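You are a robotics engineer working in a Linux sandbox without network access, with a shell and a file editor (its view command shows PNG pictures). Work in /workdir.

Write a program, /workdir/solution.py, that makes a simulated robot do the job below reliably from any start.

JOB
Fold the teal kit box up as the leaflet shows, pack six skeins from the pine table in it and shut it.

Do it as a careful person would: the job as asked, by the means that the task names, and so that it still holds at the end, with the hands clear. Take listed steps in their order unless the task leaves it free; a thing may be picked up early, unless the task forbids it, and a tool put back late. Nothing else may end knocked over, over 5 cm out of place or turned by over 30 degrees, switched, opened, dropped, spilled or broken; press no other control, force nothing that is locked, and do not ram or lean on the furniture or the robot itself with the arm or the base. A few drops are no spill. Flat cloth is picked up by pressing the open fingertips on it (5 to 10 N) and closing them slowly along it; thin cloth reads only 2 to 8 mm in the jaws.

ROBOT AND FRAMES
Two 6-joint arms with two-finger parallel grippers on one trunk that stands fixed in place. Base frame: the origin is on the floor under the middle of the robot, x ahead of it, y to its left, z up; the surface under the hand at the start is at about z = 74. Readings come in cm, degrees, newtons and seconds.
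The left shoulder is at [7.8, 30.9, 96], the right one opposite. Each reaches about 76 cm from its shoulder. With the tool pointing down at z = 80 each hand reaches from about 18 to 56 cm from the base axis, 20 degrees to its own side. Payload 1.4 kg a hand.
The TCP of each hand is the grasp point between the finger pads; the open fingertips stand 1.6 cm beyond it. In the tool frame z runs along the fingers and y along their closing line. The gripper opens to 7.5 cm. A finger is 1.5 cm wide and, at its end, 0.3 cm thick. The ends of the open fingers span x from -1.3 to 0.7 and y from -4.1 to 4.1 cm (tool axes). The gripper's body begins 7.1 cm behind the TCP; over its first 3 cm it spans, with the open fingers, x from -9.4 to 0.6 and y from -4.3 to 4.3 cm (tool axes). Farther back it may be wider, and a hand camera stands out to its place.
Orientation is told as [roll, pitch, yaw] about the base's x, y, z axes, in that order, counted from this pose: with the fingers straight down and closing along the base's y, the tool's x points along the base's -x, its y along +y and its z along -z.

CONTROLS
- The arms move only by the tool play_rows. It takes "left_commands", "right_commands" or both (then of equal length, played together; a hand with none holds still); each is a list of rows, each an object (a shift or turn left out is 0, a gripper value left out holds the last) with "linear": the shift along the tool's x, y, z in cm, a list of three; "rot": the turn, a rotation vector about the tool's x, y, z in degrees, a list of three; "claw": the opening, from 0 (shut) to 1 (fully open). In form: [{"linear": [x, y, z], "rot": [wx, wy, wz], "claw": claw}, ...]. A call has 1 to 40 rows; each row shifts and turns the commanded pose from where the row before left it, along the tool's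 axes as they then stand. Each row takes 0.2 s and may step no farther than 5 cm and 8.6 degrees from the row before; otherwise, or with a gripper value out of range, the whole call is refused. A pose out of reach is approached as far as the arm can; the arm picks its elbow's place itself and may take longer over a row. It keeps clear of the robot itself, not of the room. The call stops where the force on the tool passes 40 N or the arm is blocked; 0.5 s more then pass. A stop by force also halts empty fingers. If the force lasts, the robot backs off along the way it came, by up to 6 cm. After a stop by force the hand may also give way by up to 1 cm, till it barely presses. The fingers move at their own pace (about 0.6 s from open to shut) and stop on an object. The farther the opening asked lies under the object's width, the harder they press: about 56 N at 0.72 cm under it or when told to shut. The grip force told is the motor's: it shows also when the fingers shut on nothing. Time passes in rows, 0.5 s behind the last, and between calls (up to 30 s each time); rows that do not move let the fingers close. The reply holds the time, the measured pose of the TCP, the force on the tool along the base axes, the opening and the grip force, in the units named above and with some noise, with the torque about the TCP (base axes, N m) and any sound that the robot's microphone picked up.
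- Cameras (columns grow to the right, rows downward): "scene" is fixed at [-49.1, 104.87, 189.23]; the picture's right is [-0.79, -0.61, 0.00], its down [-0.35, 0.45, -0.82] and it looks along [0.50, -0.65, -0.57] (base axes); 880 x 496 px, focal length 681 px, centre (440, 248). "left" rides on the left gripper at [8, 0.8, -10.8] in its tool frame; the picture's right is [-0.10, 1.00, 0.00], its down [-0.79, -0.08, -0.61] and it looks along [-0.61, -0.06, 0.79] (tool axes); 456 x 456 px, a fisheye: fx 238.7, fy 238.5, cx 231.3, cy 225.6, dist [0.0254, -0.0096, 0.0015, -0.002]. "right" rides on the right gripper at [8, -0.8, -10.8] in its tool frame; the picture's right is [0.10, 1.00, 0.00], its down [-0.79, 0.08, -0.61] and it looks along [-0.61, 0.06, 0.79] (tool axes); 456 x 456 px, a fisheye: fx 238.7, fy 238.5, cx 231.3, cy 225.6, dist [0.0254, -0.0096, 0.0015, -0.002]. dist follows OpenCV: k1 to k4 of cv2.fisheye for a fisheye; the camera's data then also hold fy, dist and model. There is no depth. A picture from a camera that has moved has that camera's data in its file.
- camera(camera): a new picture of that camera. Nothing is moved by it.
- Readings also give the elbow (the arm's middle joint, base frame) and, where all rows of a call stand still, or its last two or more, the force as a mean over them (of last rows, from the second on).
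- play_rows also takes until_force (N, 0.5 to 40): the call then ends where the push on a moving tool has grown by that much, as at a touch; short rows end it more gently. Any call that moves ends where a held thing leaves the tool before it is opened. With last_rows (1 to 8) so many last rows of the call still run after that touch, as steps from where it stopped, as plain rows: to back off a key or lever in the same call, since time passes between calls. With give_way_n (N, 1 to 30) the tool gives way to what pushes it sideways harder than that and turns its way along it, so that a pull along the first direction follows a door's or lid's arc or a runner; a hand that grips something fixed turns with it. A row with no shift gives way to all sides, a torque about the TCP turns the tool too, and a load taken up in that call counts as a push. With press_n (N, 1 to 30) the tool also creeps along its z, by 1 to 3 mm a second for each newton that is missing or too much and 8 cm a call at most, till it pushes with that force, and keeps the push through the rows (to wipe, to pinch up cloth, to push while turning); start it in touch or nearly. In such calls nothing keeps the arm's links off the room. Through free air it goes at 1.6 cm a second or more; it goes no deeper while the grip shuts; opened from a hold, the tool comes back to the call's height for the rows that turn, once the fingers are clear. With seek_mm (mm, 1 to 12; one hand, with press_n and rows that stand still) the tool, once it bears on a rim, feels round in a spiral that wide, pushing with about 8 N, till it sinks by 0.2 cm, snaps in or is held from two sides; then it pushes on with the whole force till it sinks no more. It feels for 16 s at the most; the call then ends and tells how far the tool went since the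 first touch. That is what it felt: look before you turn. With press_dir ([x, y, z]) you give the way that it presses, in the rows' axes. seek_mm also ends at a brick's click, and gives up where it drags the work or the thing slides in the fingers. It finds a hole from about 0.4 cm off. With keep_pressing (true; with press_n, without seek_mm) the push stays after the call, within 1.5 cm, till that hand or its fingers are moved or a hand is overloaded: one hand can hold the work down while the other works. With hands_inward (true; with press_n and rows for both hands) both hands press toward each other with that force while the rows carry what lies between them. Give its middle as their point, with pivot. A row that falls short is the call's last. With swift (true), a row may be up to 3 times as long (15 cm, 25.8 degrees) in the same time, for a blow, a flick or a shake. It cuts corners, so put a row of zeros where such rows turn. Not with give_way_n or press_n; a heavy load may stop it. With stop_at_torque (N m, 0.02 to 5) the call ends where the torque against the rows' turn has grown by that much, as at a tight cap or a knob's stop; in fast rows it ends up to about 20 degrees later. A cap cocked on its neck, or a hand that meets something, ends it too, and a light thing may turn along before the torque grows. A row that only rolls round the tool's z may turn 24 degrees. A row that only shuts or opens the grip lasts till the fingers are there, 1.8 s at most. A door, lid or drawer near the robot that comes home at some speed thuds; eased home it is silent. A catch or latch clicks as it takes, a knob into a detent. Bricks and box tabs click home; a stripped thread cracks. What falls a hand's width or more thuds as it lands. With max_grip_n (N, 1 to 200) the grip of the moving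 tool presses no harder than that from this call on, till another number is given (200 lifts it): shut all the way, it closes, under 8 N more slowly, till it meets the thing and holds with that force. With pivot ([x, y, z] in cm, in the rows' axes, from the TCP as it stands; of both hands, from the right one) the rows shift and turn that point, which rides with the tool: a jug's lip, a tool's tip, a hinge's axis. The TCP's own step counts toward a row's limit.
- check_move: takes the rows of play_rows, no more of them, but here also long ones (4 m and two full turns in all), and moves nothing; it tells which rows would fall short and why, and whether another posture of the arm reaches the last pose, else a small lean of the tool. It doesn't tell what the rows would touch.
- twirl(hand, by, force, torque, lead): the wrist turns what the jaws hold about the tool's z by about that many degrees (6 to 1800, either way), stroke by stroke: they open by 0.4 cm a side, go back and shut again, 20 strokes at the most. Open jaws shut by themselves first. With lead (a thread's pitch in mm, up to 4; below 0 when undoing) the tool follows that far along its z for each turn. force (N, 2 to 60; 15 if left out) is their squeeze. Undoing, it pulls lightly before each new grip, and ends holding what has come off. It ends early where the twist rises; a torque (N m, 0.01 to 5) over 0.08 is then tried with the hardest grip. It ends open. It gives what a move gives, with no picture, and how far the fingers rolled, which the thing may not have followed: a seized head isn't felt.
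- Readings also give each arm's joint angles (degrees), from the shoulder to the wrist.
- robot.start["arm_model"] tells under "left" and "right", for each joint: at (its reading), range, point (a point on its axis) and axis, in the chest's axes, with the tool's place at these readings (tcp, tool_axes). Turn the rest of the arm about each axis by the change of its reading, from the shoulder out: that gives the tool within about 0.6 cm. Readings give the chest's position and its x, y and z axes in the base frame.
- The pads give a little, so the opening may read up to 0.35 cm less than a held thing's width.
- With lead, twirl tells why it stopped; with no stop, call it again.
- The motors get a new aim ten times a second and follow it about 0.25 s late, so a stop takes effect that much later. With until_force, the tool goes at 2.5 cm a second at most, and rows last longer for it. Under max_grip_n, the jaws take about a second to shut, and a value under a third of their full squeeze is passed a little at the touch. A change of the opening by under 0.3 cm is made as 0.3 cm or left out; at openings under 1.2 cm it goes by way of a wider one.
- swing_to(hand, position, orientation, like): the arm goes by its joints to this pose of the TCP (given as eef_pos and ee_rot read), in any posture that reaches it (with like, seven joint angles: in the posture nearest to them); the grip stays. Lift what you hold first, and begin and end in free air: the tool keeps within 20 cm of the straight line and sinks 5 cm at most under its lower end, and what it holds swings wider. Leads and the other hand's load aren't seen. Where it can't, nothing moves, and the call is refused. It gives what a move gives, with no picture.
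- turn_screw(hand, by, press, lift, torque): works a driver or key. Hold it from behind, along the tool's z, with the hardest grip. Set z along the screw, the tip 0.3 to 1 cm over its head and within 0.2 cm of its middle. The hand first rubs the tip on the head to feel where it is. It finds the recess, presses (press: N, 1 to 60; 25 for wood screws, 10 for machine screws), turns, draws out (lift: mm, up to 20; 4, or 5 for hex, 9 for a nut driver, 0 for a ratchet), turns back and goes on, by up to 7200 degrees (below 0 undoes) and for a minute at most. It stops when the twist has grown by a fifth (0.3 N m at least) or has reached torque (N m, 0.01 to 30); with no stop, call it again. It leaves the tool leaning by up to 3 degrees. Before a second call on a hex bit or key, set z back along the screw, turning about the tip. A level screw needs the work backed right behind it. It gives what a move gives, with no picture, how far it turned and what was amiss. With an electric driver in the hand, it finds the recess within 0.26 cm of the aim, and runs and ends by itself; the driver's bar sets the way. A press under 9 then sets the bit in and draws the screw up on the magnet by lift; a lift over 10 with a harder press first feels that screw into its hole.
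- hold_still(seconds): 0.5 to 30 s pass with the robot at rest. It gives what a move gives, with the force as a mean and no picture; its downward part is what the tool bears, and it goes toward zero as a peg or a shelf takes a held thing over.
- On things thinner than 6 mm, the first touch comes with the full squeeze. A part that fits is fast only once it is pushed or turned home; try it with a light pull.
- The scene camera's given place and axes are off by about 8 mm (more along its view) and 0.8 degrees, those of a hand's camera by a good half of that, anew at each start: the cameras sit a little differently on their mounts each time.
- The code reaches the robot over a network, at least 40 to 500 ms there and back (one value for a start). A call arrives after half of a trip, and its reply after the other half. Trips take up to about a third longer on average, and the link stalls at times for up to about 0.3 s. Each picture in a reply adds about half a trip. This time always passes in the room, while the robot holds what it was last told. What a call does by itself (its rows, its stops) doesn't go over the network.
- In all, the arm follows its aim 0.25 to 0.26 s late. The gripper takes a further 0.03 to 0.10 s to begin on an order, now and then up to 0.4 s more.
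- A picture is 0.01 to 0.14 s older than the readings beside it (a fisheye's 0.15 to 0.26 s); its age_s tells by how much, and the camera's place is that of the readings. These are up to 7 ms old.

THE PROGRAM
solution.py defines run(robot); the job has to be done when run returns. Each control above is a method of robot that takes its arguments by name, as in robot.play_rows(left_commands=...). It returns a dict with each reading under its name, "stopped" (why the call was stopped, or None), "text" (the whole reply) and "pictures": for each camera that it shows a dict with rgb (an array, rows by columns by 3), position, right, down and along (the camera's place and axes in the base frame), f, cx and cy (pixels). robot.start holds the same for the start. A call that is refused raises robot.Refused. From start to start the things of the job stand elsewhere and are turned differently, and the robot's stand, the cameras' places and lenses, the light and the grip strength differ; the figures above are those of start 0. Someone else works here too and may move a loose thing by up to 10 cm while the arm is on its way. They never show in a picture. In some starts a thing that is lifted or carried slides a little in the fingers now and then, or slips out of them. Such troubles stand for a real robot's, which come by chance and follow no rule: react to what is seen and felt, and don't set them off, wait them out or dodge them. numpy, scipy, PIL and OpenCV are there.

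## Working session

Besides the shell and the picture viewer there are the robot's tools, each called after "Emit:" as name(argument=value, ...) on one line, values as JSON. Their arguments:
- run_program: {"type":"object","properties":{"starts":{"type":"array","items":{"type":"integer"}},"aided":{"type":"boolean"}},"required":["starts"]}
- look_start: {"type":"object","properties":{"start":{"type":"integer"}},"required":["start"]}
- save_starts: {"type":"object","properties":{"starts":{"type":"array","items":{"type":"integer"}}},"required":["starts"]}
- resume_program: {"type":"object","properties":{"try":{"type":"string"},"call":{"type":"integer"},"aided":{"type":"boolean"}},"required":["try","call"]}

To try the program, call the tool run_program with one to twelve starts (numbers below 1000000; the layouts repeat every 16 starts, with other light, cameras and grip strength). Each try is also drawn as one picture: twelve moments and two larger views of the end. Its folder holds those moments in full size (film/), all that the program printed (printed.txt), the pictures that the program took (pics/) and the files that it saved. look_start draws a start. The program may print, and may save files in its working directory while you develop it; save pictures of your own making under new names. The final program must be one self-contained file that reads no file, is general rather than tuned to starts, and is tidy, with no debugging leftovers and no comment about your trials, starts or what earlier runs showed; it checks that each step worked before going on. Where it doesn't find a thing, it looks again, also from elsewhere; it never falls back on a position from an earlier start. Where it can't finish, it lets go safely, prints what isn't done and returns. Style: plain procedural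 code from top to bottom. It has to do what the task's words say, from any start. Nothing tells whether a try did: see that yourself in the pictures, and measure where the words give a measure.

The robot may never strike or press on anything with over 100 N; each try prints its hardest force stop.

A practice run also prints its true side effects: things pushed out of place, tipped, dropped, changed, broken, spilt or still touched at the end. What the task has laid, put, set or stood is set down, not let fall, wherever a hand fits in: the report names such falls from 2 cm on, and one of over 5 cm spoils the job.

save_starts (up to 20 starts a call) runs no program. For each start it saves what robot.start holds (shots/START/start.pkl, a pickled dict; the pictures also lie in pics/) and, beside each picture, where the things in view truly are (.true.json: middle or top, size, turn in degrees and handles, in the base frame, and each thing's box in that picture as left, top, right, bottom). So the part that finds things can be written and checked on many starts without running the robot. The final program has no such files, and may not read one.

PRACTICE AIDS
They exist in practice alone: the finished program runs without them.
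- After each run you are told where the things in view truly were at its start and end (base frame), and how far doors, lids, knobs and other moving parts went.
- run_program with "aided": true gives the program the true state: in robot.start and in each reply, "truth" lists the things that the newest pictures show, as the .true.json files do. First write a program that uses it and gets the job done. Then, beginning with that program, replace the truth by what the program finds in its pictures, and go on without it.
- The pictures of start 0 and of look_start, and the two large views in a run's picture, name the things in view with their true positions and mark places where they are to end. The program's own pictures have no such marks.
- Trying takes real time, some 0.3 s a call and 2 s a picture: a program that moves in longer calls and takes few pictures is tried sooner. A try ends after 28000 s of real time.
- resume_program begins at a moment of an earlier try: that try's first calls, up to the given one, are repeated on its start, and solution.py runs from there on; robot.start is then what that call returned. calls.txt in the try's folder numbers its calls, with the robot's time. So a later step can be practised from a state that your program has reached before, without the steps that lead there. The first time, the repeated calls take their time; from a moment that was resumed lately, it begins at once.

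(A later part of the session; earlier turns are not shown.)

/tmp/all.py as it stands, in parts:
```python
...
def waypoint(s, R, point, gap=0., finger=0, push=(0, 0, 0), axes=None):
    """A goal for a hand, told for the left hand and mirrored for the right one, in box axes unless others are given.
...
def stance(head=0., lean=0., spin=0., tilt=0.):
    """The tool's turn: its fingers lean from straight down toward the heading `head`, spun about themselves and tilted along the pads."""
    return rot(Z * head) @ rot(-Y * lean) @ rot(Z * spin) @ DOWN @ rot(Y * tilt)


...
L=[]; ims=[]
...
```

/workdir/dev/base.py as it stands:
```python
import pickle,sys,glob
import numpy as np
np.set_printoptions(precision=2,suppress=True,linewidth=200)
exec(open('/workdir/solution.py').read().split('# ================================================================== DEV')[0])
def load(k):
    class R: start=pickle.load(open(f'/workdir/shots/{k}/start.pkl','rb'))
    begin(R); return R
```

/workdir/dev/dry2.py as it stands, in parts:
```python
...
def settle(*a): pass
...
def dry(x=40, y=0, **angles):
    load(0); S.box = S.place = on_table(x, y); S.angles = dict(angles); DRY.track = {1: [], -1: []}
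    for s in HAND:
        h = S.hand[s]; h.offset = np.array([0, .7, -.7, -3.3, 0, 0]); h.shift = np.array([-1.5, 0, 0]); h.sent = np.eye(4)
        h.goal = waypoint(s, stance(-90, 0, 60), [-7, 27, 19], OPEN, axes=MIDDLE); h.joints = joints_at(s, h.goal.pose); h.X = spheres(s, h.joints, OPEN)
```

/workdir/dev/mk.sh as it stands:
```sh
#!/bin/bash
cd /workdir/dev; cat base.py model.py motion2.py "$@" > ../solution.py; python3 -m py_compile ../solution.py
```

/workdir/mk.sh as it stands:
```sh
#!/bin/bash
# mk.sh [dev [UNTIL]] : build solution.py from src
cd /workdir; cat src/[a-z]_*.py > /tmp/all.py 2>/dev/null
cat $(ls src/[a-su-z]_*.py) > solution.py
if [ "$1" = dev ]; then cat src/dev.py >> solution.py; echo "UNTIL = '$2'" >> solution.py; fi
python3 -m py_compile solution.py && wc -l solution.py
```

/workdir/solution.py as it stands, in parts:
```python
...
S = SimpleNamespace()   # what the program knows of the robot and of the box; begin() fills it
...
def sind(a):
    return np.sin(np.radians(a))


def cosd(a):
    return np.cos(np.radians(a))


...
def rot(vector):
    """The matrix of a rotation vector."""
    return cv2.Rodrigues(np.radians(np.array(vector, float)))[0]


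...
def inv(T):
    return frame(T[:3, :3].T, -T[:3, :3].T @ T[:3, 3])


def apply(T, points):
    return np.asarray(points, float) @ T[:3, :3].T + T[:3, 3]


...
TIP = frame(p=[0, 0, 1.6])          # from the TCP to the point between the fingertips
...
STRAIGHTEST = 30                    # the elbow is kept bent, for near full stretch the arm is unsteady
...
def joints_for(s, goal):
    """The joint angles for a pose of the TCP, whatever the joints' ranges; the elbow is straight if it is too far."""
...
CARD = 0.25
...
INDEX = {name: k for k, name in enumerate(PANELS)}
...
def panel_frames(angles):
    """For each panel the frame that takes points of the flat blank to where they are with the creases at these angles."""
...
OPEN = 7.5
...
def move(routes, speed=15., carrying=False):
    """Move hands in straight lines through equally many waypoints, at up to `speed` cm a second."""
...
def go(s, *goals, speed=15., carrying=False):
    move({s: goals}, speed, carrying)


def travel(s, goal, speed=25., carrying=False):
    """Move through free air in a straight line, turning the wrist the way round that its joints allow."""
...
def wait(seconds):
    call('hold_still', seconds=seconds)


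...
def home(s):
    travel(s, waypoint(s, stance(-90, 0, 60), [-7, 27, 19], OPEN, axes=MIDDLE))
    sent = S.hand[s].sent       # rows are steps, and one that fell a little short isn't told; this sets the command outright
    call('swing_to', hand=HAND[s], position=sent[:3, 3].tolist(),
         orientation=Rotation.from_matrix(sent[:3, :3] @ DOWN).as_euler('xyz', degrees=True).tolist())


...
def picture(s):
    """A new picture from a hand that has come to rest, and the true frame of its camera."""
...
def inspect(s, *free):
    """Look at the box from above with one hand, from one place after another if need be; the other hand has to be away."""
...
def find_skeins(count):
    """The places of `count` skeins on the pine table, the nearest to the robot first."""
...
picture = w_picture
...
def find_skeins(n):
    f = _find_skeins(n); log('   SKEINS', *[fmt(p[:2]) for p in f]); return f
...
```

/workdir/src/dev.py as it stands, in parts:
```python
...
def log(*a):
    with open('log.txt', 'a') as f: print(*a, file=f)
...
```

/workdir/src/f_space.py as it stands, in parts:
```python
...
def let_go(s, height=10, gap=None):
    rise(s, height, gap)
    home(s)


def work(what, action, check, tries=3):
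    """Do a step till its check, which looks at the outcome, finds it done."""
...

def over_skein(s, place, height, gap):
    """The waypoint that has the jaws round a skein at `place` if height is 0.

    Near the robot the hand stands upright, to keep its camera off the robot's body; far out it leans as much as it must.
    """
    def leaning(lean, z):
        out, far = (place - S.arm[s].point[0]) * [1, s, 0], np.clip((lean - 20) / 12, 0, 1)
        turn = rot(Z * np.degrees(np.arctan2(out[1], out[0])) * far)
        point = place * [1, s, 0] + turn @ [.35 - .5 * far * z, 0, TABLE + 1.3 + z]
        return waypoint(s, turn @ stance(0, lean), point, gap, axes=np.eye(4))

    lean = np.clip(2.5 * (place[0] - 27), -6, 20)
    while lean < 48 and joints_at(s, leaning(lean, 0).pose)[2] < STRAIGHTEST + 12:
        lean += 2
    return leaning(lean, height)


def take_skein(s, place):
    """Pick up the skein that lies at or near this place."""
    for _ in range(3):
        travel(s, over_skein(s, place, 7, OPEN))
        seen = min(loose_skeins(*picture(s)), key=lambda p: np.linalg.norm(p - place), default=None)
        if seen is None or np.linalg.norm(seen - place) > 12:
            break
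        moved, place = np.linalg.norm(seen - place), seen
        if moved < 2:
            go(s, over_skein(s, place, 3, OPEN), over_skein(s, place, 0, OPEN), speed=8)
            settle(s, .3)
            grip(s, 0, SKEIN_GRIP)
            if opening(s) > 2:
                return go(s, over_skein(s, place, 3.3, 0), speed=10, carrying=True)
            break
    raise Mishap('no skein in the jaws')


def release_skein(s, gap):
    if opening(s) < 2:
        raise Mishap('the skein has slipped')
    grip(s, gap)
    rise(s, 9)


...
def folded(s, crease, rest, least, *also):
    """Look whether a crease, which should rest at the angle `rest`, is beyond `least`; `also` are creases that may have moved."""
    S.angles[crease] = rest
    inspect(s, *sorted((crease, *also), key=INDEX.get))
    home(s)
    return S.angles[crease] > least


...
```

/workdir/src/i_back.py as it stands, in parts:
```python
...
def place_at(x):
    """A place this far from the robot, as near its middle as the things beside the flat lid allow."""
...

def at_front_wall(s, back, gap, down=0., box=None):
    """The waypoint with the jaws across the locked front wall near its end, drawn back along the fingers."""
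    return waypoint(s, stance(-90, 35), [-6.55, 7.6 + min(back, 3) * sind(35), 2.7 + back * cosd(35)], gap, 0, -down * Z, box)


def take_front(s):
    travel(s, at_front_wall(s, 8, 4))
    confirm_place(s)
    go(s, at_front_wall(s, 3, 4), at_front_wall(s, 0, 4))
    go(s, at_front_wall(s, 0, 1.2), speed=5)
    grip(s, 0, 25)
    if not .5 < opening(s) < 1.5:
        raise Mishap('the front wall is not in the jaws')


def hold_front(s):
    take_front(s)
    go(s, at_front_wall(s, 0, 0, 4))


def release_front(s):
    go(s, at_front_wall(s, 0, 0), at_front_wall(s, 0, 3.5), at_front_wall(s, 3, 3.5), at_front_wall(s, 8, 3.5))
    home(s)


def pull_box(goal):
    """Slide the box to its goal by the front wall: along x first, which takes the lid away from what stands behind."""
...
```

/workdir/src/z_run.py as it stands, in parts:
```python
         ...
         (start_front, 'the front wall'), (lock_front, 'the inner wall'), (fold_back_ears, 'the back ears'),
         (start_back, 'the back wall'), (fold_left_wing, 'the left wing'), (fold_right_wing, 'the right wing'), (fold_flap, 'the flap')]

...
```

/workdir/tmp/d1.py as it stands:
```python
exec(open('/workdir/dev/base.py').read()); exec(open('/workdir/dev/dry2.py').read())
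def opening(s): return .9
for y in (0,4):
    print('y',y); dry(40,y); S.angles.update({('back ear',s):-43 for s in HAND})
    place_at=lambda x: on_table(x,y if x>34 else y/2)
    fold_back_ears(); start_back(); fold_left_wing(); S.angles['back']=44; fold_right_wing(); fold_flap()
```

Emit:
resume_program(try="064_start0", call=270, aided=true)

```text
start 0: the program ran to its end; ended at 611 s after 51 calls; force stops 0; side effects: none; picture: runs/065_start0/film.png
truly, at the start (base frame, cm): teal kit box middle [45.6, -8.0, 74.1], turned -67.0 degrees; skein middle [35.0, -28.5, 75.3], turned -88.0 degrees; teal kit box inside top [45.8, -8.0, 74.3], turned -67.0 degrees; skein middle [45.0, 17.9, 75.3], turned 171.0 degrees; skein middle [42.3, -30.1, 75.3], turned -27.0 degrees; skein middle [53.2, 16.0, 75.3], turned -110.0 degrees; skein middle [52.6, -27.5, 75.3], turned 31.0 degrees; skein middle [67.1, 16.0, 75.3], turned -102.0 degrees; leaf pair middle [37.5, 42.2, 79.5], turned 0.0 degrees; leaf pair middle [37.5, 47.4, 79.5], turned 0.0 degrees; leaf pair middle [37.5, 37.0, 79.5], turned 0.0 degrees; leaf pair middle [37.5, 52.6, 79.5], turned 0.0 degrees; leaf stand middle [37.5, 42.2, 75.5], turned -90.0 degrees; leaf pair middle [37.5, 31.8, 79.5], turned 0.0 degrees; white planter middle [49.5, 54.5, 76.7], turned -90.0 degrees; long flipper middle [34.2, -68.0, 74.9], turned -94.0 degrees
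truly, at the end (base frame, cm): teal kit box middle [47.0, -13.4, 74.2], turned -79.0 degrees; skein middle [29.7, 20.1, 75.3], turned 171.0 degrees; teal kit box inside top [47.2, -13.4, 74.3], turned -79.0 degrees; skein middle [36.8, 19.9, 75.3], turned -109.0 degrees; skein middle [43.2, 19.9, 75.3], turned -89.0 degrees; skein middle [35.0, -28.5, 75.3], turned -88.0 degrees; skein middle [52.6, -27.5, 75.3], turned 31.0 degrees; skein middle [42.3, -30.1, 75.3], turned -27.0 degrees; leaf pair middle [37.5, 31.8, 79.5], turned 0.0 degrees; leaf pair middle [37.5, 37.0, 79.5], turned 0.0 degrees; teal kit box wall top middle [40.6, -14.7, 78.9], turned to 81.3 degrees (shut 90.0, open 0.0); teal kit box front wall middle [40.2, -14.7, 76.5], turned to 89.5 degrees (shut 90.0, open 0.0); leaf pair middle [37.5, 42.2, 79.5], turned 0.0 degrees; teal kit box inner wall middle [40.9, -14.6, 76.6], turned to 97.7 degrees (shut 90.0, open 0.0); teal kit box right side middle [48.8, -22.9, 76.5], turned to 90.1 degrees (shut 90.0, open 0.0); leaf stand middle [37.5, 42.2, 75.5], turned -90.0 degrees
truly, parts that move: teal kit box right side turns from 90 (shut) to 0 (open) degrees: 89.6 at the start, 86.9 to 90.2 on the way, 90.1 at the end; teal kit box right front ear turns from 90 (shut) to 0 (open) degrees: 89 at the start, 88.1 to 90.8 on the way, 89.6 at the end; teal kit box right back ear turns from 90 (shut) to 0 (open) degrees: -42.9 at the start, -42.9 to -42.8 on the way, -42.8 at the end; teal kit box left side turns from 90 (shut) to 0 (open) degrees: 89.8 at the start, 89.8 to 91.6 on the way, 91.6 at the end; teal kit box back wall turns from 90 (shut) to 0 (open) degrees: 0 at the start, -1 to 2.9 on the way, -0.1 at the end; teal kit box front wall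 turns from 90 (shut) to 0 (open) degrees: 0.1 at the start, 0 to 90.6 on the way, 89.5 at the end; teal kit box right lid wing turns from 90 (shut) to 0 (open) degrees: 0.1 at the start, 0.1 to 0.1 on the way, 0.1 at the end; teal kit box wall top turns from 90 (shut) to 0 (open) degrees: 0.1 at the start, -0.3 to 98.4 on the way, 81.3 at the end
GAVE UP GiveUp('the box could not be slid into place')
```

```bash
cd /workdir; cat > dev/L.sh <<'EOF'
#!/bin/bash
# L.sh RUNDIR [from-regex] : compact log (drops travel/home lines without changes)
cat /workdir/runs/$1*/log.txt | sed -n "/${2:-.}/,\$p" | grep -vE '^[0-9]+ (travel|rise|wait)[^|]*\| *$' | sed -E 's/ e-?[0-9.]+,-?[0-9.]+,-?[0-9.]+//g; s/<(work|check|fold|slide|with_front_held)//' | cut -c1-${3:-170}
EOF
chmod +x dev/L.sh; dev/L.sh 065
```

```text
resumed /workdir/runs/064_start0/state_lock_front.pkl
   LOOK#0 L confirm_place:905<take_front True 40.5,-3.4,-1.3 true 40.7,-3.6,74.2,-1.0,0.0 fit 136/0.71/0.01/0.12
273 take_front:1174 L -5.07,6.44,4.84 F-0,-1,-5 o3.9 | box 42.4,-6.3,74.1,0.0,0.0 sL=92
274 take_front:1175 L -4.70,6.20,4.90 F-1,-0,-5 o1.5 | box 42.2,-6.5,74.1,0.0,0.0 feL=91 front=91 feR=91
275 grip:587<take_front:1176 L -6.17,7.02,2.95 F-0,1,0 o0.0 | box 42.3,-7.4,74.2,2.0,0.0 feL=90 rim=81 front=90 inner=98 feR=90
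   BACKOFF Mishap('the front wall is not in the jaws')
   LOOK#1 L inspect:729 True 42.1,-7.4,1.9 true 42.3,-7.4,74.2,2.0,0.0 fit 222/0.96/0.00/0.13
   LOOK#2 L confirm_place:905<take_front True 42.1,-7.4,1.7 true 42.3,-7.4,74.2,2.0,0.0 fit 142/0.72/0.01/0.12
290 take_front:1174 L -5.07,6.37,4.80 F-0,-1,-5 o4.0 | box 43.9,-10.3,74.1,1.0,0.0 
291 take_front:1175 L -4.69,6.20,4.74 F-1,-0,-4 o1.3 | box 44.1,-10.6,74.2,2.0,0.0 
292 grip:587<take_front:1176 L -5.63,6.87,3.39 F-0,-0,-2 o0.0 | box 43.8,-11.1,74.2,5.0,0.0 
   BACKOFF Mishap('the front wall is not in the jaws')
   LOOK#3 L inspect:729 True 43.6,-11.1,5.0 true 43.8,-11.1,74.2,5.0,0.0 fit 202/0.94/0.00/0.13
   LOOK#4 L confirm_place:905<take_front True 43.5,-11.1,4.8 true 43.8,-11.1,74.2,5.0,0.0 fit 126/0.70/0.01/0.12
307 take_front:1174 L -5.43,6.70,4.79 F0,-2,-6 o4.0 | box 45.9,-13.1,74.1,10.0,0.0 
308 take_front:1175 L -5.10,6.46,4.69 F-0,-1,-5 o1.2 | box 46.3,-13.4,74.2,10.0,0.0 
309 grip:587<take_front:1176 L -5.81,7.02,3.54 F-0,-1,-2 o0.0 | box 47.0,-13.4,74.2,11.0,0.0 
   BACKOFF Mishap('the front wall is not in the jaws')
   LOOK#5 L inspect:729 True 46.8,-13.4,10.7 true 47.0,-13.4,74.2,11.0,0.0 fit 207/0.94/0.00/0.14
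GAVE UP GiveUp('the box could not be slid into place')
```

```bash
cd /workdir; python3 - <<'EOF'
p='src/i_back.py'; t=open(p).read()
a=t.index("def at_front_wall"); b=t.index("def take_front")
t=t[:a]+'''def at_front_wall(s, above, gap, down=0., box=None):
    """The waypoint with the jaws across the locked front wall near its end, or this far above."""
    return waypoint(s, stance(-90, 37), [-6.55, 7, 3 + above], gap, 0, -down * Z, box)


'''+t[b:]
t=t.replace("at_front_wall(s, 3, 4), at_front_wall(s, 0, 4)","at_front_wall(s, 0, 4)").replace("at_front_wall(s, 3, 3.5), at_front_wall(s, 8, 3.5)","at_front_wall(s, 7, 3.5)").replace("at_front_wall(s, 8, 4)","at_front_wall(s, 7, 4)")
open(p,'w').write(t)
EOF
./mk.sh dev; python3 tmp/d1.py | grep hands | head -4
```

```text
1506 solution.py
   L nip_wing:1284 hands=3.9cam/j5
   L nip_wing:1284 hands=3.7cam/j5
   L nip_wing:1285 hands=3.8cam/j5
   L nip_wing:1287 hands=3.9cam/j5
```

Emit:
resume_program(try="064_start0", call=270, aided=true)

```text
start 0: the program ran to its end; ended at 1044 s after 230 calls; force stops 0; side effects: none; picture: runs/066_start0/film.png
truly, at the start (base frame, cm): teal kit box middle [45.6, -8.0, 74.1], turned -67.0 degrees; skein middle [35.0, -28.5, 75.3], turned -88.0 degrees; teal kit box inside top [45.8, -8.0, 74.3], turned -67.0 degrees; skein middle [45.0, 17.9, 75.3], turned 171.0 degrees; skein middle [42.3, -30.1, 75.3], turned -27.0 degrees; skein middle [53.2, 16.0, 75.3], turned -110.0 degrees; skein middle [52.6, -27.5, 75.3], turned 31.0 degrees; skein middle [67.1, 16.0, 75.3], turned -102.0 degrees; leaf pair middle [37.5, 42.2, 79.5], turned 0.0 degrees; leaf pair middle [37.5, 47.4, 79.5], turned 0.0 degrees; leaf pair middle [37.5, 37.0, 79.5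], turned 0.0 degrees; leaf pair middle [37.5, 52.6, 79.5], turned 0.0 degrees; leaf stand middle [37.5, 42.2, 75.5], turned -90.0 degrees; leaf pair middle [37.5, 31.8, 79.5], turned 0.0 degrees; white planter middle [49.5, 54.5, 76.7], turned -90.0 degrees; long flipper middle [34.2, -68.0, 74.9], turned -94.0 degrees
truly, at the end (base frame, cm): teal kit box middle [30.9, -0.1, 74.1], turned -92.0 degrees; skein middle [29.7, 20.1, 75.3], turned 171.0 degrees; teal kit box inside top [31.1, -0.1, 74.3], turned -92.0 degrees; skein middle [36.8, 19.9, 75.3], turned -109.0 degrees; skein middle [43.2, 19.9, 75.3], turned -89.0 degrees; skein middle [35.0, -28.5, 75.3], turned -88.0 degrees; skein middle [42.3, -30.1, 75.3], turned -27.0 degrees; leaf pair middle [37.5, 31.8, 79.5], turned 0.0 degrees; leaf pair middle [37.5, 37.0, 79.5], turned 0.0 degrees; leaf pair middle [37.5, 42.2, 79.5], turned 0.0 degrees; teal kit box right lid wing middle [44.5, -9.7, 83.3], turned to 93.9 degrees (shut 90.0, open 0.0); teal kit box left side middle [31.3, 9.5, 76.5], turned to 90.7 degrees (shut 90.0, open 0.0); teal kit box right side middle [30.6, -9.8, 76.5], turned to 89.5 degrees (shut 90.0, open 0.0); teal kit box left lid wing middle [45.2, 8.4, 83.3], turned to 95.0 degrees (shut 90.0, open 0.0); leaf stand middle [37.5, 42.2, 75.5], turned -90.0 degrees; leaf pair middle [37.5, 47.4, 79.5], turned 0.0 degrees
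truly, parts that move: teal kit box right side turns from 90 (shut) to 0 (open) degrees: 90.2 at the start, 89 to 90.2 on the way, 89.5 at the end; teal kit box right back ear turns from 90 (shut) to 0 (open) degrees: -42.8 at the start, -42.8 to 150.2 on the way, 88.7 at the end; teal kit box wall top turns from 90 (shut) to 0 (open) degrees: 80.1 at the start, 80 to 80.3 on the way, 80 at the end; teal kit box left side turns from 90 (shut) to 0 (open) degrees: 90.1 at the start, 90.1 to 91.1 on the way, 90.7 at the end; teal kit box front wall turns from 90 (shut) to 0 (open) degrees: 89.5 at the start, 89.5 to 90.4 on the way, 89.5 at the end; teal kit box left back ear turns from 90 (shut) to 0 (open) degrees: -42.8 at the start, -42.8 to 150.9 on the way, 89.1 at the end; teal kit box back wall turns from 90 (shut) to 0 (open) degrees: 0 at the start, -0.6 to 55 on the way, 43.3 at the end; teal kit box left lid wing turns from 90 (shut) to 0 (open) degrees: 0 at the start, -0.2 to 161 on the way, 95 at the end
```

```bash
cd /workdir; dev/L.sh 066 | head -150
```

```text
resumed /workdir/runs/064_start0/state_lock_front.pkl
   LOOK#0 L confirm_place:905<take_front True 40.5,-3.6,-1.1 true 40.7,-3.6,74.2,-1.0,0.0 fit 121/0.65/0.00/0.12
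273 take_front:1174 L -6.88,7.05,2.90 F-0,1,1 o3.9 | 
274 take_front:1175 L -6.88,7.01,2.90 F-0,1,2 o1.2 | box 40.4,-3.6,74.2,0.0,0.0 
275 grip:587<take_front:1176 L -6.91,7.03,2.87 F-0,1,2 o0.9 | box 40.3,-3.6,74.2,0.0,0.0 inner=100
276 slide:1196 L -11.07,10.51,2.82 F-0,1,3 o0.9 | box 36.3,0.1,74.2,1.0,0.0 
277 release_front:1187 L -6.58,7.18,10.08 F-0,-0,0 o3.5 | inner=99
   LOOK#1 L inspect:729 True 36.1,0.1,0.8 true 36.3,0.1,74.2,1.0,0.0 fit 210/0.95/0.00/0.13
   LOOK#2 R confirm_place:905<take_front True 36.1,-0.2,0.9 true 36.3,0.1,74.2,1.0,0.0 fit 143/0.74/0.01/0.12
286 take_front:1174<hold_front R -6.72,7.16,2.88 F-0,0,1 o4.0 | 
287 take_front:1175<hold_front R -6.80,7.11,2.77 F-0,1,1 o1.2 | box 36.1,0.1,74.2,0.0,0.0 
288 grip:587<take_front:1176 R -6.85,7.08,2.77 F-0,1,1 o0.9 | box 36.0,0.1,74.2,0.0,0.0 inner=100
289 hold_front:1183<bend_back_ear R -6.87,7.17,2.70 F-1,1,-2 o0.9 | 
291 bend_back_ear:1208 L 8.85,11.75,2.49 F0,-0,-0 o4.5 | 
292 twist_ear:1018<bend_back_ear L 8.53,11.70,2.06 F0,1,3 o1.0 | box 36.0,0.1,74.2,1.0,0.0 
293 grip:587<twist_ear:1019 L 8.60,11.66,2.10 F0,1,3 o0.2 | 
294 twist_ear:1020<bend_back_ear L 5.02,7.46,2.21 F-1,-1,2 o0.2 | box 36.2,0.3,74.3,1.0,1.0 beL=122 sL=91 front=90
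295 twist_ear:1020<bend_back_ear L 3.82,8.57,2.25 F-1,-1,2 o0.2 | box 36.1,0.3,74.3,1.0,1.0 beL=151
296 wait:595<twist_ear:1021 L 3.82,8.58,2.26 F-1,-1,2 o0.2 R -6.73,7.04,2.71 F-1,1,-2 o0.9 | box 36.1,0.4,74.3,1.0,1.0 
297 twist_ear:1022<bend_back_ear L 6.42,6.97,2.26 F-0,-1,0 o0.2 | box 36.1,0.3,74.3,1.0,1.0 beL=89
299 release_front:1187<bend_back_ear R -6.51,6.89,10.07 F-0,0,-0 o3.5 | box 36.1,0.3,74.2,1.0,0.0 inner=99
   LOOK#3 L inspect:729ed True 35.9,0.2,1.1 true 36.1,0.3,74.2,1.0,0.0 beL=89.1(88.9) fit 206/0.95/0.00/0.13
   LOOK#4 L confirm_place:905<take_front True 35.9,0.3,1.4 true 36.1,0.3,74.2,1.0,0.0 fit 152/0.78/0.01/0.12
308 take_front:1174<hold_front L -7.11,7.11,2.96 F0,1,2 o4.0 | 
309 take_front:1175<hold_front L -7.20,7.10,2.81 F-0,2,3 o1.2 | box 35.5,0.3,74.2,2.0,0.0 
310 grip:587<take_front:1176 L -7.20,7.10,2.81 F-0,2,3 o0.9 | box 35.4,0.3,74.2,2.0,0.0 inner=100
311 hold_front:1183<bend_back_ear L -7.17,7.18,2.77 F-0,2,-1 o0.9 | 
313 bend_back_ear:1208 R 8.67,11.90,2.48 F-0,0,2 o4.6 | 
314 twist_ear:1018<bend_back_ear R 8.61,11.99,2.36 F-0,0,2 o0.5 | 
315 grip:587<twist_ear:1019 R 8.62,11.99,2.36 F-0,0,2 o0.2 | beR=-42
316 twist_ear:1020<bend_back_ear R 3.16,7.94,2.41 F0,1,0 o0.2 | box 35.6,0.2,74.2,2.0,0.0 beR=150 sR=89
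318 twist_ear:1022<bend_back_ear R 6.31,6.21,2.50 F0,1,1 o0.2 | beR=88
320 release_front:1187<bend_back_ear L -6.49,6.71,10.11 F-0,1,1 o3.5 | box 35.6,0.1,74.2,1.0,0.0 inner=99
   LOOK#5 R inspect:729ed True 35.5,0.1,1.2 true 35.6,0.1,74.2,1.0,0.0 beR=89.0(88.4) fit 187/0.85/0.00/0.13
MARK fold_back_ears call 326 time 653.7 | sL=91 feL=90 beL=89 sR=89 beR=88 feR=89 front=90 rim=80 inner=99
   LOOK#6 R confirm_place:905<tip_box True 35.4,0.9,-0.5 true 35.6,0.1,74.2,1.0,0.0 fit 99/0.59/0.00/0.11
329 tip_box:1063<tip R 2.46,9.80,2.21 F1,-0,-1 o4.0 | 
330 tip_box:1064<tip R 2.32,10.00,2.04 F-1,0,2 o0.5 | 
331 grip:587<tip_box:1065 R 2.32,10.00,2.05 F-1,0,2 o0.2 | box 35.6,0.0,74.2,1.0,0.0 
332 tip_box:1067<tip R 4.42,9.79,4.70 F-3,-1,-4 o0.2 | box 37.8,0.1,79.9,0.0,55.0 back=55
334 tip_box:1069<tip R 2.20,9.95,2.13 F1,-0,-1 o0.2 | box 35.5,-0.1,74.2,1.0,0.0 sR=90 back=24
335 grip:587<tip_box:1070 R 2.17,9.90,2.15 F1,-0,-2 o4.0 | box 35.5,-0.1,74.1,1.0,0.0 
   LOOK#7 R inspect:729ed True 35.4,-0.1,1.1 true 35.5,-0.1,74.1,1.0,0.0 back=24.6(24.1) fit 185/0.86/0.00/0.14
MARK start_back call 342 time 690.3 | sL=91 feL=90 beL=89 sR=90 beR=88 feR=89 back=24 front=90 rim=80 inner=99
   LOOK#8 L confirm_place:905<take_front True 35.4,-0.1,1.4 true 35.5,-0.1,74.1,1.0,0.0 fit 104/0.65/0.01/0.12
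345 take_front:1174 L -6.84,6.83,2.92 F0,1,3 o4.0 | 
346 take_front:1175 L -7.02,6.83,2.80 F-0,2,5 o1.2 | box 35.1,-0.1,74.1,3.0,0.0 
347 grip:587<take_front:1176 L -7.01,6.86,2.80 F0,2,4 o0.9 | box 35.0,-0.2,74.2,1.0,0.0 inner=100 beL=88
348 slide:1196 L -10.15,7.52,2.97 F0,-1,-0 o0.9 | box 32.0,0.5,74.3,1.0,1.0 
349 release_front:1187 L -6.60,7.13,10.05 F-0,1,2 o3.5 | box 32.0,0.5,74.1,1.0,0.0 inner=99 back=23
   LOOK#9 L inspect:729 True 32.0,0.3,1.5 true 32.0,0.5,74.1,1.0,0.0 fit 144/0.93/0.00/0.13
   LOOK#10 R confirm_place:905<take_front True 31.9,0.4,0.8 true 32.0,0.5,74.1,1.0,0.0 fit 72/0.76/0.00/0.12
358 take_front:1174<hold_front R -6.72,7.12,3.00 F0,-1,-1 o4.0 | 
359 take_front:1175<hold_front R -6.78,7.02,2.94 F0,0,0 o1.2 | 
360 grip:587<take_front:1176 R -6.78,7.03,2.95 F0,0,0 o0.9 | box 32.0,0.5,74.2,1.0,0.0 inner=100
361 hold_front:1183 R -6.71,7.21,2.89 F-0,-1,-5 o0.9 | 
363 twist_wing:1252 L 22.97,11.82,4.42 F-0,0,0 o7.5 | box 31.9,0.5,74.1,1.0,0.0 
364 twist_wing:1253 L 21.04,12.00,5.26 F-1,-1,-0 o7.5 | box 31.9,0.5,74.2,1.0,0.0 back=28
365 twist_wing:1254 L 5.51,11.79,13.76 F-1,-0,-0 o7.5 | box 31.8,0.5,74.2,2.0,1.0 wL=2 beR=90 lid=9 back=89
366 wait:595<twist_wing:1255 L 5.47,11.81,13.73 F-1,0,0 o7.5 R -6.80,7.20,2.87 F-0,-0,-5 o0.9 | box 31.8,0.6,74.2,2.0,0.0 lid=8
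367 twist_wing:1256 L 6.80,12.33,13.64 F-1,1,1 o4.3 | beR=89 lid=5 beL=89 back=78
368 grip:587<twist_wing:1257 L 6.93,12.31,13.69 F-1,0,1 o0.2 | wL=-0 back=85
369 twist_wing:1260 L 6.28,8.72,14.12 F-1,-1,2 o0.2 | box 31.7,0.6,74.3,2.0,1.0 wL=110 lid=4 back=78
371 twist_wing:1262 L 12.60,10.82,12.73 F-0,0,1 o0.2 | box 31.8,0.6,74.2,2.0,0.0 wL=63 lid=0 back=55
372 twist_wing:1263 L 11.53,12.28,17.35 F0,-0,-0 o2.5 | back=43
376 release_front:1187 R -6.69,6.94,10.08 F0,1,0 o3.5 | box 31.8,0.6,74.1,2.0,0.0 inner=99
   LOOK#11 L inspect:729ed True 31.6,0.5,2.5 true 31.8,0.6,74.1,2.0,0.0 back=43.6(42.7) wL=64.8(63.2) fit 124/0.94/0.00/0.14
   LOOK#12 R confirm_place:905<take_front True 31.7,0.6,1.7 true 31.8,0.6,74.1,2.0,0.0 fit 64/0.72/0.01/0.12
385 take_front:1174<hold_front R -6.85,7.14,2.91 F-0,1,1 o4.0 | 
386 take_front:1175<hold_front R -6.97,7.09,2.79 F-0,2,4 o1.1 | box 31.6,0.5,74.1,2.0,0.0 back=42
387 grip:587<take_front:1176 R -6.99,7.08,2.78 F-0,2,4 o0.9 | box 31.5,0.5,74.2,2.0,0.0 inner=100
388 hold_front:1183 R -6.90,7.23,2.72 F-1,1,-2 o0.9 | box 31.5,0.5,74.1,2.0,0.0 
389 travel:568<nip_wing:1279 L 16.61,8.29,21.67 F0,-0,-1 o7.5 | box 31.5,0.5,74.2,2.0,0.0 
390 nip_wing:1280 L 25.05,7.38,12.41 F-0,0,0 o7.5 | 
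391 nip_wing:1281 L 8.00,7.74,13.99 F-1,-0,-1 o7.5 | lid=6 back=84
392 nip_wing:1282 L 7.85,8.17,13.91 F-1,-0,-1 o5.0 | box 31.4,0.5,74.2,2.0,0.0 
393 nip_wing:1284 L 7.68,6.88,13.83 F-1,-2,-2 o4.1 | wL=86
394 nip_wing:1284 L 7.53,6.40,13.65 F-0,-4,-2 o3.3 | box 31.6,0.3,74.2,1.0,0.0 wL=114 lid=7 back=86
395 nip_wing:1284 L 7.48,5.52,13.63 F-1,-3,0 o2.9 | box 31.8,0.2,74.2,0.0,0.0 wL=136 lid=6
396 nip_wing:1284 L 7.57,5.05,13.72 F-1,-3,-0 o2.7 | wL=145 back=86
397 nip_wing:1285 L 7.35,4.96,13.73 F-1,-1,2 o1.6 | box 31.7,0.3,74.2,1.0,0.0 wL=161
398 wait:595<nip_wing:1286 L 7.35,4.99,13.73 F-1,-1,2 o1.6 R -6.96,7.31,2.73 F-0,0,-5 o0.9 | box 31.6,0.3,74.2,1.0,0.0 
399 nip_wing:1287 L 7.88,7.07,13.82 F-1,1,2 o7.3 | box 31.4,0.4,74.2,3.0,0.0 wL=95 lid=5 back=84
400 nip_wing:1288 L 16.36,8.41,21.65 F-0,0,0 o7.3 | back=43 lid=0
403 release_front:1187 R -6.86,6.82,10.19 F-0,2,3 o3.5 | box 31.4,0.4,74.1,3.0,0.0 inner=99
   LOOK#13 L inspect:729ed True 31.3,0.4,3.2 true 31.4,0.4,74.1,3.0,0.0 back=43.4(42.8) wL=96.0(95.0) fit 143/0.86/0.00/0.14
MARK fold_left_wing call 409 time 841.6 | sL=91 feL=90 beL=89 sR=90 beR=89 feR=89 back=43 front=90 rim=80 inner=99 wL=95
   LOOK#14 R confirm_place:905<take_front True 31.3,0.3,2.1 true 31.4,0.4,74.1,3.0,0.0 fit 58/0.70/0.01/0.14
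412 take_front:1174 R -6.68,7.10,2.75 F-0,0,1 o4.0 | 
413 take_front:1175 R -6.81,7.07,2.63 F-0,2,3 o1.2 | 
414 grip:587<take_front:1176 R -6.83,7.08,2.63 F-0,2,3 o0.9 | box 31.3,0.4,74.1,3.0,0.0 inner=100
415 slide:1196 R -6.75,7.17,2.70 F-0,3,5 o0.9 | box 31.9,-0.1,74.2,-1.0,0.0 
416 release_front:1187 R -6.48,6.90,10.09 F-0,1,1 o3.5 | box 31.9,-0.1,74.1,-1.0,0.0 inner=99
   LOOK#15 R inspect:729 True 31.8,-0.2,-1.1 true 31.9,-0.1,74.1,-1.0,0.0 fit 126/0.91/0.00/0.14
   LOOK#16 L confirm_place:905<take_front True 31.9,-0.2,-0.9 true 31.9,-0.1,74.1,-1.0,0.0 fit 79/0.66/0.00/0.12
425 take_front:1174<hold_front L -6.68,7.11,2.87 F-0,-1,-1 o4.0 | 
426 take_front:1175<hold_front L -6.75,7.11,2.80 F0,-0,-1 o1.2 | 
427 grip:587<take_front:1176 L -6.78,7.05,2.81 F-0,0,1 o0.9 | box 31.8,-0.1,74.2,0.0,0.0 inner=100
428 hold_front:1183 L -6.78,7.14,2.75 F-0,0,-3 o0.9 | 
430 twist_wing:1252 R 20.10,11.75,8.98 F-1,0,1 o7.5 | 
431 twist_wing:1253 R 17.60,11.83,9.48 F-1,-1,0 o7.5 | back=48
432 twist_wing:1254 R 5.58,11.83,13.61 F-1,-0,-1 o7.5 | box 31.7,-0.2,74.2,-1.0,1.0 wR=2 beL=90
433 wait:595<twist_wing:1255 L -6.84,7.12,2.77 F-0,1,-2 o0.9 R 5.54,11.83,13.59 F-1,0,-0 o7.5 | box 31.7,-0.2,74.2,-1.0,0.0 
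434 twist_wing:1256 R 7.20,12.32,13.85 F-0,-0,0 o4.2 | beL=89 lid=5 back=77
435 grip:587<twist_wing:1257 R 7.26,12.38,13.96 F0,-1,-1 o0.2 | box 31.6,-0.2,74.2,-1.0,0.0 wR=0 lid=7 back=83
436 twist_wing:1260 R 6.34,8.33,14.31 F-1,0,1 o0.2 | box 31.6,-0.2,74.1,-1.0,0.0 wR=109 back=75
437 wait:595<twist_wing:1261 L -6.87,7.14,2.76 F-0,1,-2 o0.9 R 6.33,8.32,14.31 F-0,-0,0 o0.2 | box 31.6,-0.2,74.2,-1.0,0.0 
438 twist_wing:1262 R 12.67,10.77,12.85 F-0,0,2 o0.2 | wR=63 lid=2 back=53
439 twist_wing:1263 R 11.41,12.23,17.04 F-0,1,3 o2.5 | lid=1 back=45
443 release_front:1187 L -6.65,6.84,10.12 F-0,1,2 o3.5 | box 31.6,-0.2,74.1,-1.0,0.0 inner=99
   LOOK#17 R inspect:729ed True 31.5,-0.2,-1.6 true 31.6,-0.2,74.1,-1.0,0.0 back=46.0(45.2) wR=64.5(62.9) fit 112/0.85/0.00/0.14
   LOOK#18 L confirm_place:905<take_front True 31.4,-0.2,-1.2 true 31.6,-0.2,74.1,-1.0,0.0 fit 80/0.71/0.00/0.14
452 take_front:1174<hold_front L -6.81,7.22,2.83 F0,-1,-1 o4.0 | 
453 take_front:1175<hold_front L -6.87,7.13,2.75 F-0,1,1 o1.1 | box 31.4,-0.2,74.1,-1.0,0.0 
454 grip:587<take_front:1176 L -6.92,7.10,2.75 F-0,1,2 o0.9 | box 31.3,-0.2,74.2,-1.0,0.0 inner=100 back=45
455 hold_front:1183 L -6.83,7.22,2.72 F-0,0,-3 o0.9 | 
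457 nip_wing:1280 R 24.45,7.42,13.14 F-0,0,1 o7.5 | box 31.2,-0.2,74.2,-1.0,0.0 
458 nip_wing:1281 R 8.04,7.63,13.89 F-0,-0,-0 o7.5 | lid=6 back=84
459 nip_wing:1282 R 7.89,8.02,13.88 F-0,-0,-2 o5.0 | box 31.2,-0.3,74.2,-2.0,0.0 
460 nip_wing:1284 R 7.71,6.80,13.90 F-0,-2,-2 o4.1 | box 31.2,-0.2,74.2,-2.0,0.0 wR=87
461 nip_wing:1284 R 7.48,6.36,13.74 F-0,-4,-3 o3.6 | box 31.3,-0.1,74.2,-1.0,0.0 wR=112 lid=7 back=86
462 nip_wing:1284 R 7.50,5.49,13.66 F-0,-4,-1 o3.0 | box 31.5,0.1,74.2,0.0,0.0 wR=135 lid=6
463 nip_wing:1284 R 7.52,5.25,13.64 F-1,-3,1 o2.6 | wR=145
   LIMIT R 30,27,91,63,88,116 0.0,3.4
464 nip_wing:1285 R 7.42,5.13,13.72 F-1,-1,1 o1.7 | box 31.5,0.1,74.3,0.0,1.0 wR=159 back=85
466 nip_wing:1287 R 7.99,7.54,13.69 F-1,0,1 o7.3 | box 31.1,-0.2,74.2,-2.0,0.0 wR=94 back=83
467 nip_wing:1288 R 15.81,8.51,22.39 F-0,0,0 o7.3 | box 31.1,-0.1,74.2,-2.0,0.0 back=45
470 release_front:1187 L -6.50,6.90,10.21 F-0,-0,-1 o3.5 | box 31.1,-0.1,74.1,-2.0,0.0 inner=99
473 travel:568<inspect:728 R 2.51,8.00,17.98 F-0,-0,1 o7.3 | lid=0
   LOOK#19 R inspect:729ed True 31.1,-0.2,-2.2 true 31.1,-0.1,74.1,-2.0,0.0 back=45.4(44.8) wR=95.2(94.0) fit 127/0.79/0.00/0.15
MARK fold_right_wing call 476 time 990.0 | sL=91 feL=90 beL=89 sR=90 beR=89 feR=89 back=45 front=90 rim=80 inner=99 wL=95 wR=94
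   LOOK#20 L confirm_place:905<take_front True 30.9,-0.2,-1.4 true 31.1,-0.1,74.1,-2.0,0.0 fit 86/0.75/0.00/0.14
479 take_front:1174<hold_front L -6.65,7.14,2.80 F-0,-1,-1 o4.0 | 
480 take_front:1175<hold_front L -6.91,7.05,2.62 F-0,1,3 o1.2 | box 31.0,-0.1,74.1,-2.0,0.0 
481 grip:587<take_front:1176 L -6.92,7.06,2.62 F-0,1,3 o0.9 | box 31.0,-0.1,74.2,-2.0,0.0 inner=100
482 hold_front:1183 L -6.88,7.18,2.59 F-1,1,-2 o0.9 | 
484 twist_flap:1323 R 23.88,5.47,13.12 F1,-0,-1 o5.0 | box 30.9,-0.1,74.1,-2.0,0.0 back=43
485 twist_flap:1324 R 7.46,5.53,19.05 F-1,0,2 o5.0 | box 30.9,-0.1,74.2,-2.0,0.0 lid=5 back=84
486 twist_flap:1325 R 7.03,5.55,19.12 F-1,0,2 o0.9 | 
487 grip:587<twist_flap:1326 R 7.14,5.56,19.14 F-1,0,1 o0.2 | lid=6
488 twist_flap:1329 R 19.40,5.62,12.07 F0,0,0 o0.2 | box 30.9,-0.1,74.1,-2.0,0.0 flap=94 lid=2 back=36
490 twist_flap:1331 R 19.13,5.60,13.74 F-0,0,1 o0.2 | box 30.9,-0.1,74.2,-2.0,0.0 flap=55 lid=1 back=43
491 twist_flap:1332 R 18.56,5.56,19.73 F0,-0,-1 o3.0 | box 30.9,-0.1,74.1,-2.0,0.0 flap=54
494 release_front:1187 L -6.52,6.85,10.26 F0,-0,-1 o3.5 | inner=99
   LOOK#21 R inspect:729ed True 30.9,-0.1,-2.5 true 30.9,-0.1,74.1,-2.0,0.0 back=43.8(43.3) flap=51.6(54.0) fit 133/0.83/0.00/0.14
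MARK fold_flap call 500 time 1044.0 | sL=91 feL=90 beL=89 sR=90 beR=89 feR=89 back=43 front=90 rim=80 inner=99 wL=95 lid=1 wR=94 flap=54
FINISHED
```

```bash
cd /workdir
python3 - <<'EOF'
p='/workdir/src/i_back.py'; t=open(p).read()
t=t.replace("[-6.55, 7, 3 + above]","[-6.35, 7, 3 + above]")
open(p,'w').write(t)
p='/workdir/src/f_space.py'; t=open(p).read()
a=t.index("def over_skein"); b=t.index("def take_skein")
t=t[:a]+'''def over_skein(s, place, height, gap, lean=None):
    """The waypoint that has the jaws round a skein at `place` if height is 0; a hand that leans far also turns outward."""
    lean = lean_at(s, place) if lean is None else lean
    out, far = (place - S.arm[s].point[0]) * [1, s, 0], np.clip((lean - 20) / 12, 0, 1)
    turn = rot(Z * np.degrees(np.arctan2(out[1], out[0])) * far)
    point = place * [1, s, 1] + turn @ [.35 - .5 * far * height, 0, 1.3 + height]
    return waypoint(s, turn @ stance(0, lean), point, gap, axes=np.eye(4))


def lean_at(s, place):
    """Near the robot the hand stands upright, to keep its camera off the robot's body; far out it leans as much as it must."""
    lean = np.clip(2.5 * (place[0] - 27), -6, 20)
    while lean < 48 and joints_for(s, over_skein(s, place, 0, 0, lean).pose @ inv(TIP))[2] < STRAIGHTEST + 14:
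        lean += 2
    return lean


'''+t[b:]
t=t.replace('''                return go(s, over_skein(s, place, 3.3, 0), speed=10, carrying=True)
''','''                go(s, over_skein(s, place, 3.3, 0), speed=10, carrying=True)
                return place
''')
open(p,'w').write(t)
p='/workdir/src/z_run.py'; t=open(p).read()
t=t.replace("(fold_flap, 'the flap')]","(fold_flap, 'the flap'),\n         (pack, 'packing'), (shut, 'shutting the lid')]")
open(p,'w').write(t)
EOF
cat > src/j_pack.py <<'EOF'


# ------------------------------------------------------------------ packing

SLOTS = np.array([(x, y, CARD) for x in (2.8, -2.3) for y in (5.7, -5.7, 0)])


def lay_in(s, slot, lean):
    """Carry the held skein over the side wall and set it down on the box's floor, leaning as nearly as may be as it was taken."""
    def at(x, y, height):
        return waypoint(s, stance(0, lean), [x + .35, y, CARD + 1.3 + height])

    x, y = slot[0], s * slot[1]
    lean = np.clip(lean, 12 if x > 0 else 0, min(22, 2.5 * (S.box[0, 3] + x - 27)))
    go(s, at(x, 15.5, 5.4), at(x, y, 5.4), carrying=True)
    picture(s)
    go(s, at(x, y, 3), speed=8, carrying=True)
    settle(s)
    go(s, at(x, y, -.1), speed=5, carrying=True)
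    release_skein(s, opening(s) + 1)


def pack():
    S.place = place_at(34.5)
    pull_box(S.place)
    skeins = find_skeins(6)
    for slot in SLOTS:
        place = max(skeins, key=lambda p: p[0] + 40 * (p[1] * slot[1] > 0))
        skeins = [p for p in skeins if p is not place]
        s = 1 if place[1] > S.box[1, 3] else -1
        lay_in(s, slot, lean_at(s, take_skein(s, place)))
        inspect(s)
        home(s)
EOF
cat > src/k_shut.py <<'EOF'


# ------------------------------------------------------------------ shutting the lid

def at_corner(s, slope, flap, behind, radius, onward=0., gap=None, tilt=None):
    """The waypoint with one fingertip on the lid, `behind` the flap's crease, and the other on the flap, `radius` beyond it.

    slope is the lid's angle from where it lay flat; the fingers press with `onward` toward the lid's own crease.
    """
    back = min(slope - 5, 89)
    frames = panel_frames({'back': back, 'lid': slope - back, 'flap': flap})
    far, near = apply(frames[INDEX['lid']], [24.4 - behind, 0, -.15]), apply(frames[INDEX['flap']], [24.4 + radius, 0, -.05])
    tilt = np.degrees(np.arctan2(far[2] - near[2], far[0] - near[0])) if tilt is None else tilt
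    push = frames[INDEX['lid'], :3, :3] @ [-onward, 0, 1]
    return waypoint(s, rot(-Y * tilt) @ stance(-90, 25), far, np.linalg.norm(far - near) if gap is None else gap, 1, push)


def behind_box(s, x, y, z, onward=0.):
    return waypoint(s, rot(-Z * 14) @ stance(-90, 58), [x, y, z], 0, 0, -onward * X)


def close_lid(s):
    def over_lid(x, z, lean, down=0.):
        return waypoint(s, rot(-Y * lean) @ stance(-90, 25), [x, 0, z], OPEN, 1, -down * Z)

    pull_box(S.place)
    hold_front(-s)
    now = S.angles['back']
    x, z = 8.4 + 17.5 * cosd(now), 17.5 * sind(now)
    travel(s, over_lid(x - 3, z + 9, 15))
    go(s, over_lid(x, z + 5, 15), over_lid(x + .3, z - 1.8, 10))
    go(s, *[at_corner(s, slope, 57, behind, 2.4, 0, OPEN, tilt)
            for slope, behind, tilt in ((now + 6, 2.2, 8), (70, 1.8, 0), (90, 1.4, -10), (115, .9, -22))], speed=10)
    go(s, at_corner(s, 115, 57, .9, 2.4, 0, 3.1, -22), speed=5)
    go(s, at_corner(s, 115, 85, 2, 2.4, 3), speed=4)
    go(s, at_corner(s, 115, 98, 2.8, 2.4, 4.3), speed=4)

    go(-s, at_front_wall(-s, 0, 0), at_front_wall(-s, 0, 2), at_front_wall(-s, 0, 2), at_front_wall(-s, 2.5, 2), speed=8)
    go(-s, waypoint(-s, stance(-90, 45), [-4, 15, 8], 2), behind_box(-s, 10, 13.5, 8), behind_box(-s, 10, 1, 3), speed=12)
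    go(-s, behind_box(-s, 7.3, 0, 2.8, 1), speed=4)
    for slope, flap, behind, radius, onward in ((130, 105, 3.2, 3, 4), (145, 112, 4, 3.3, 6), (145, 112, 4, 3.3, 7), (152, 112, 4.3, 3.3, 7),
                                                (158, 112, 4.5, 3.2, 7), (164, 112, 4.5, 2.6, 7), (170, 105, 4.5, 1.8, 5)):
        move({s: [at_corner(s, slope, flap, behind, radius, onward)], -s: [behind_box(-s, 7.3, 0, 2.8, onward - 1)]}, speed=5)
    move({s: [at_corner(s, 171, 90, 4, 1.3, 0, OPEN, 0)], -s: [behind_box(-s, 7.3, 0, 2.8, 1)]}, speed=5)
    go(s, over_lid(-3, 5.6, 0, 2), over_lid(-3, 5, 0, 3), speed=4)
    wait(6)
    go(s, over_lid(-3, 5, 0), over_lid(-3, 6, 0), speed=3)
    let_go(s, 14)
    go(-s, behind_box(-s, 10, 1, 3), behind_box(-s, 10, 13, 9))
    home(-s)


def shut():
    def check():
        S.angles.update(back=89, flap=88)
        return folded(1, 'lid', 90, 80)

    work('the lid is not shut', lambda: close_lid(-1), check, 1)
EOF
./mk.sh dev; cat > tmp/d1.py <<'EOF'
exec(open('/workdir/dev/base.py').read()); exec(open('/workdir/dev/dry2.py').read())
def opening(s): return .9
for x,y in ((34.5,0),(34.5,3),(36,0)):
    print(x,y); dry(x,y,back=44); close_lid(-1)
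EOF
python3 tmp/d1.py; grep -n "def close_lid" solution.py
```

```text
1599 solution.py
34.5 0
   R close_lid:1404 hands=3.8j5/finger
   R close_lid:1406 hands=3.7j5/finger
   R close_lid:1407 hands=3.2j5/finger
   R close_lid:1408 hands=3.3j5/finger
   L close_lid:1410 hands=3.1j5/finger
   L close_lid:1411 hands=3.7body/finger tab=-0.2cam ymax=34.0
   L close_lid:1412 hands=2.1finger/finger tab=-0.4cam
   RL close_lid:1415 hands=2.3finger/finger tab=-0.4cam
   RL close_lid:1415 hands=3.5body/finger tab=-0.4cam
   RL close_lid:1415 tab=-0.4cam
   RL close_lid:1415 tab=-0.4cam
   RL close_lid:1415 tab=-0.4cam
   RL close_lid:1415 tab=-0.4cam
   RL close_lid:1415 tab=-0.4cam
   RL close_lid:1416 hands=3.2body/finger tab=-0.4cam
   R close_lid:1417 hands=3.9body/finger
   L close_lid:1421 tab=-0.2cam ymax=31.9
   L home:610 ymax=33.9
34.5 3
   L take_front:1175 ymax=28.4
   L take_front:1176 ymax=28.4
   L hold_front:1184 ymax=28.4
   R close_lid:1406 lim=2.5j4
   R close_lid:1407 hands=3.6j5/finger
   R close_lid:1408 hands=3.6j5/finger
   L close_lid:1410 hands=3.3j5/finger ymax=28.4
   L close_lid:1411 hands=3.7body/finger tab=-0.2cam ymax=37.0
   L close_lid:1412 hands=2.1finger/finger tab=-0.4cam
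   RL close_lid:1415 hands=2.3finger/finger tab=-0.4cam
   RL close_lid:1415 hands=3.5body/finger tab=-0.4cam
   RL close_lid:1415 tab=-0.4cam
   RL close_lid:1415 tab=-0.4cam
   RL close_lid:1415 tab=-0.4cam
   RL close_lid:1415 tab=-0.4cam
   RL close_lid:1415 tab=-0.4cam
   RL close_lid:1416 hands=3.2body/finger tab=-0.4cam
   R close_lid:1417 hands=3.9body/finger
   L close_lid:1421 tab=-0.2cam ymax=34.9
   L home:610 ymax=36.5
36 0
   R close_lid:1404 hands=3.9j5/finger
   R close_lid:1406 lim=1.5j4 hands=3.8j5/finger
   R close_lid:1407 hands=3.4j5/finger
   R close_lid:1408 hands=3.4j5/finger
   L close_lid:1410 hands=3.1j5/finger
   L close_lid:1411 hands=3.7body/finger tab=-0.2cam ymax=34.0
   L close_lid:1412 hands=2.1finger/finger tab=-0.4cam
   RL close_lid:1415 hands=2.3finger/finger tab=-0.4cam
   RL close_lid:1415 hands=3.5body/finger tab=-0.4cam
   RL close_lid:1415 tab=-0.4cam
   RL close_lid:1415 tab=-0.4cam
   RL close_lid:1415 tab=-0.4cam
   RL close_lid:1415 tab=-0.4cam
   RL close_lid:1415 tab=-0.4cam
   RL close_lid:1416 hands=3.2body/finger tab=-0.4cam
   R close_lid:1417 hands=3.9body/finger
   L close_lid:1421 tab=-0.2cam ymax=31.9
   L home:610 ymax=33.9
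1394:def close_lid(s):
```

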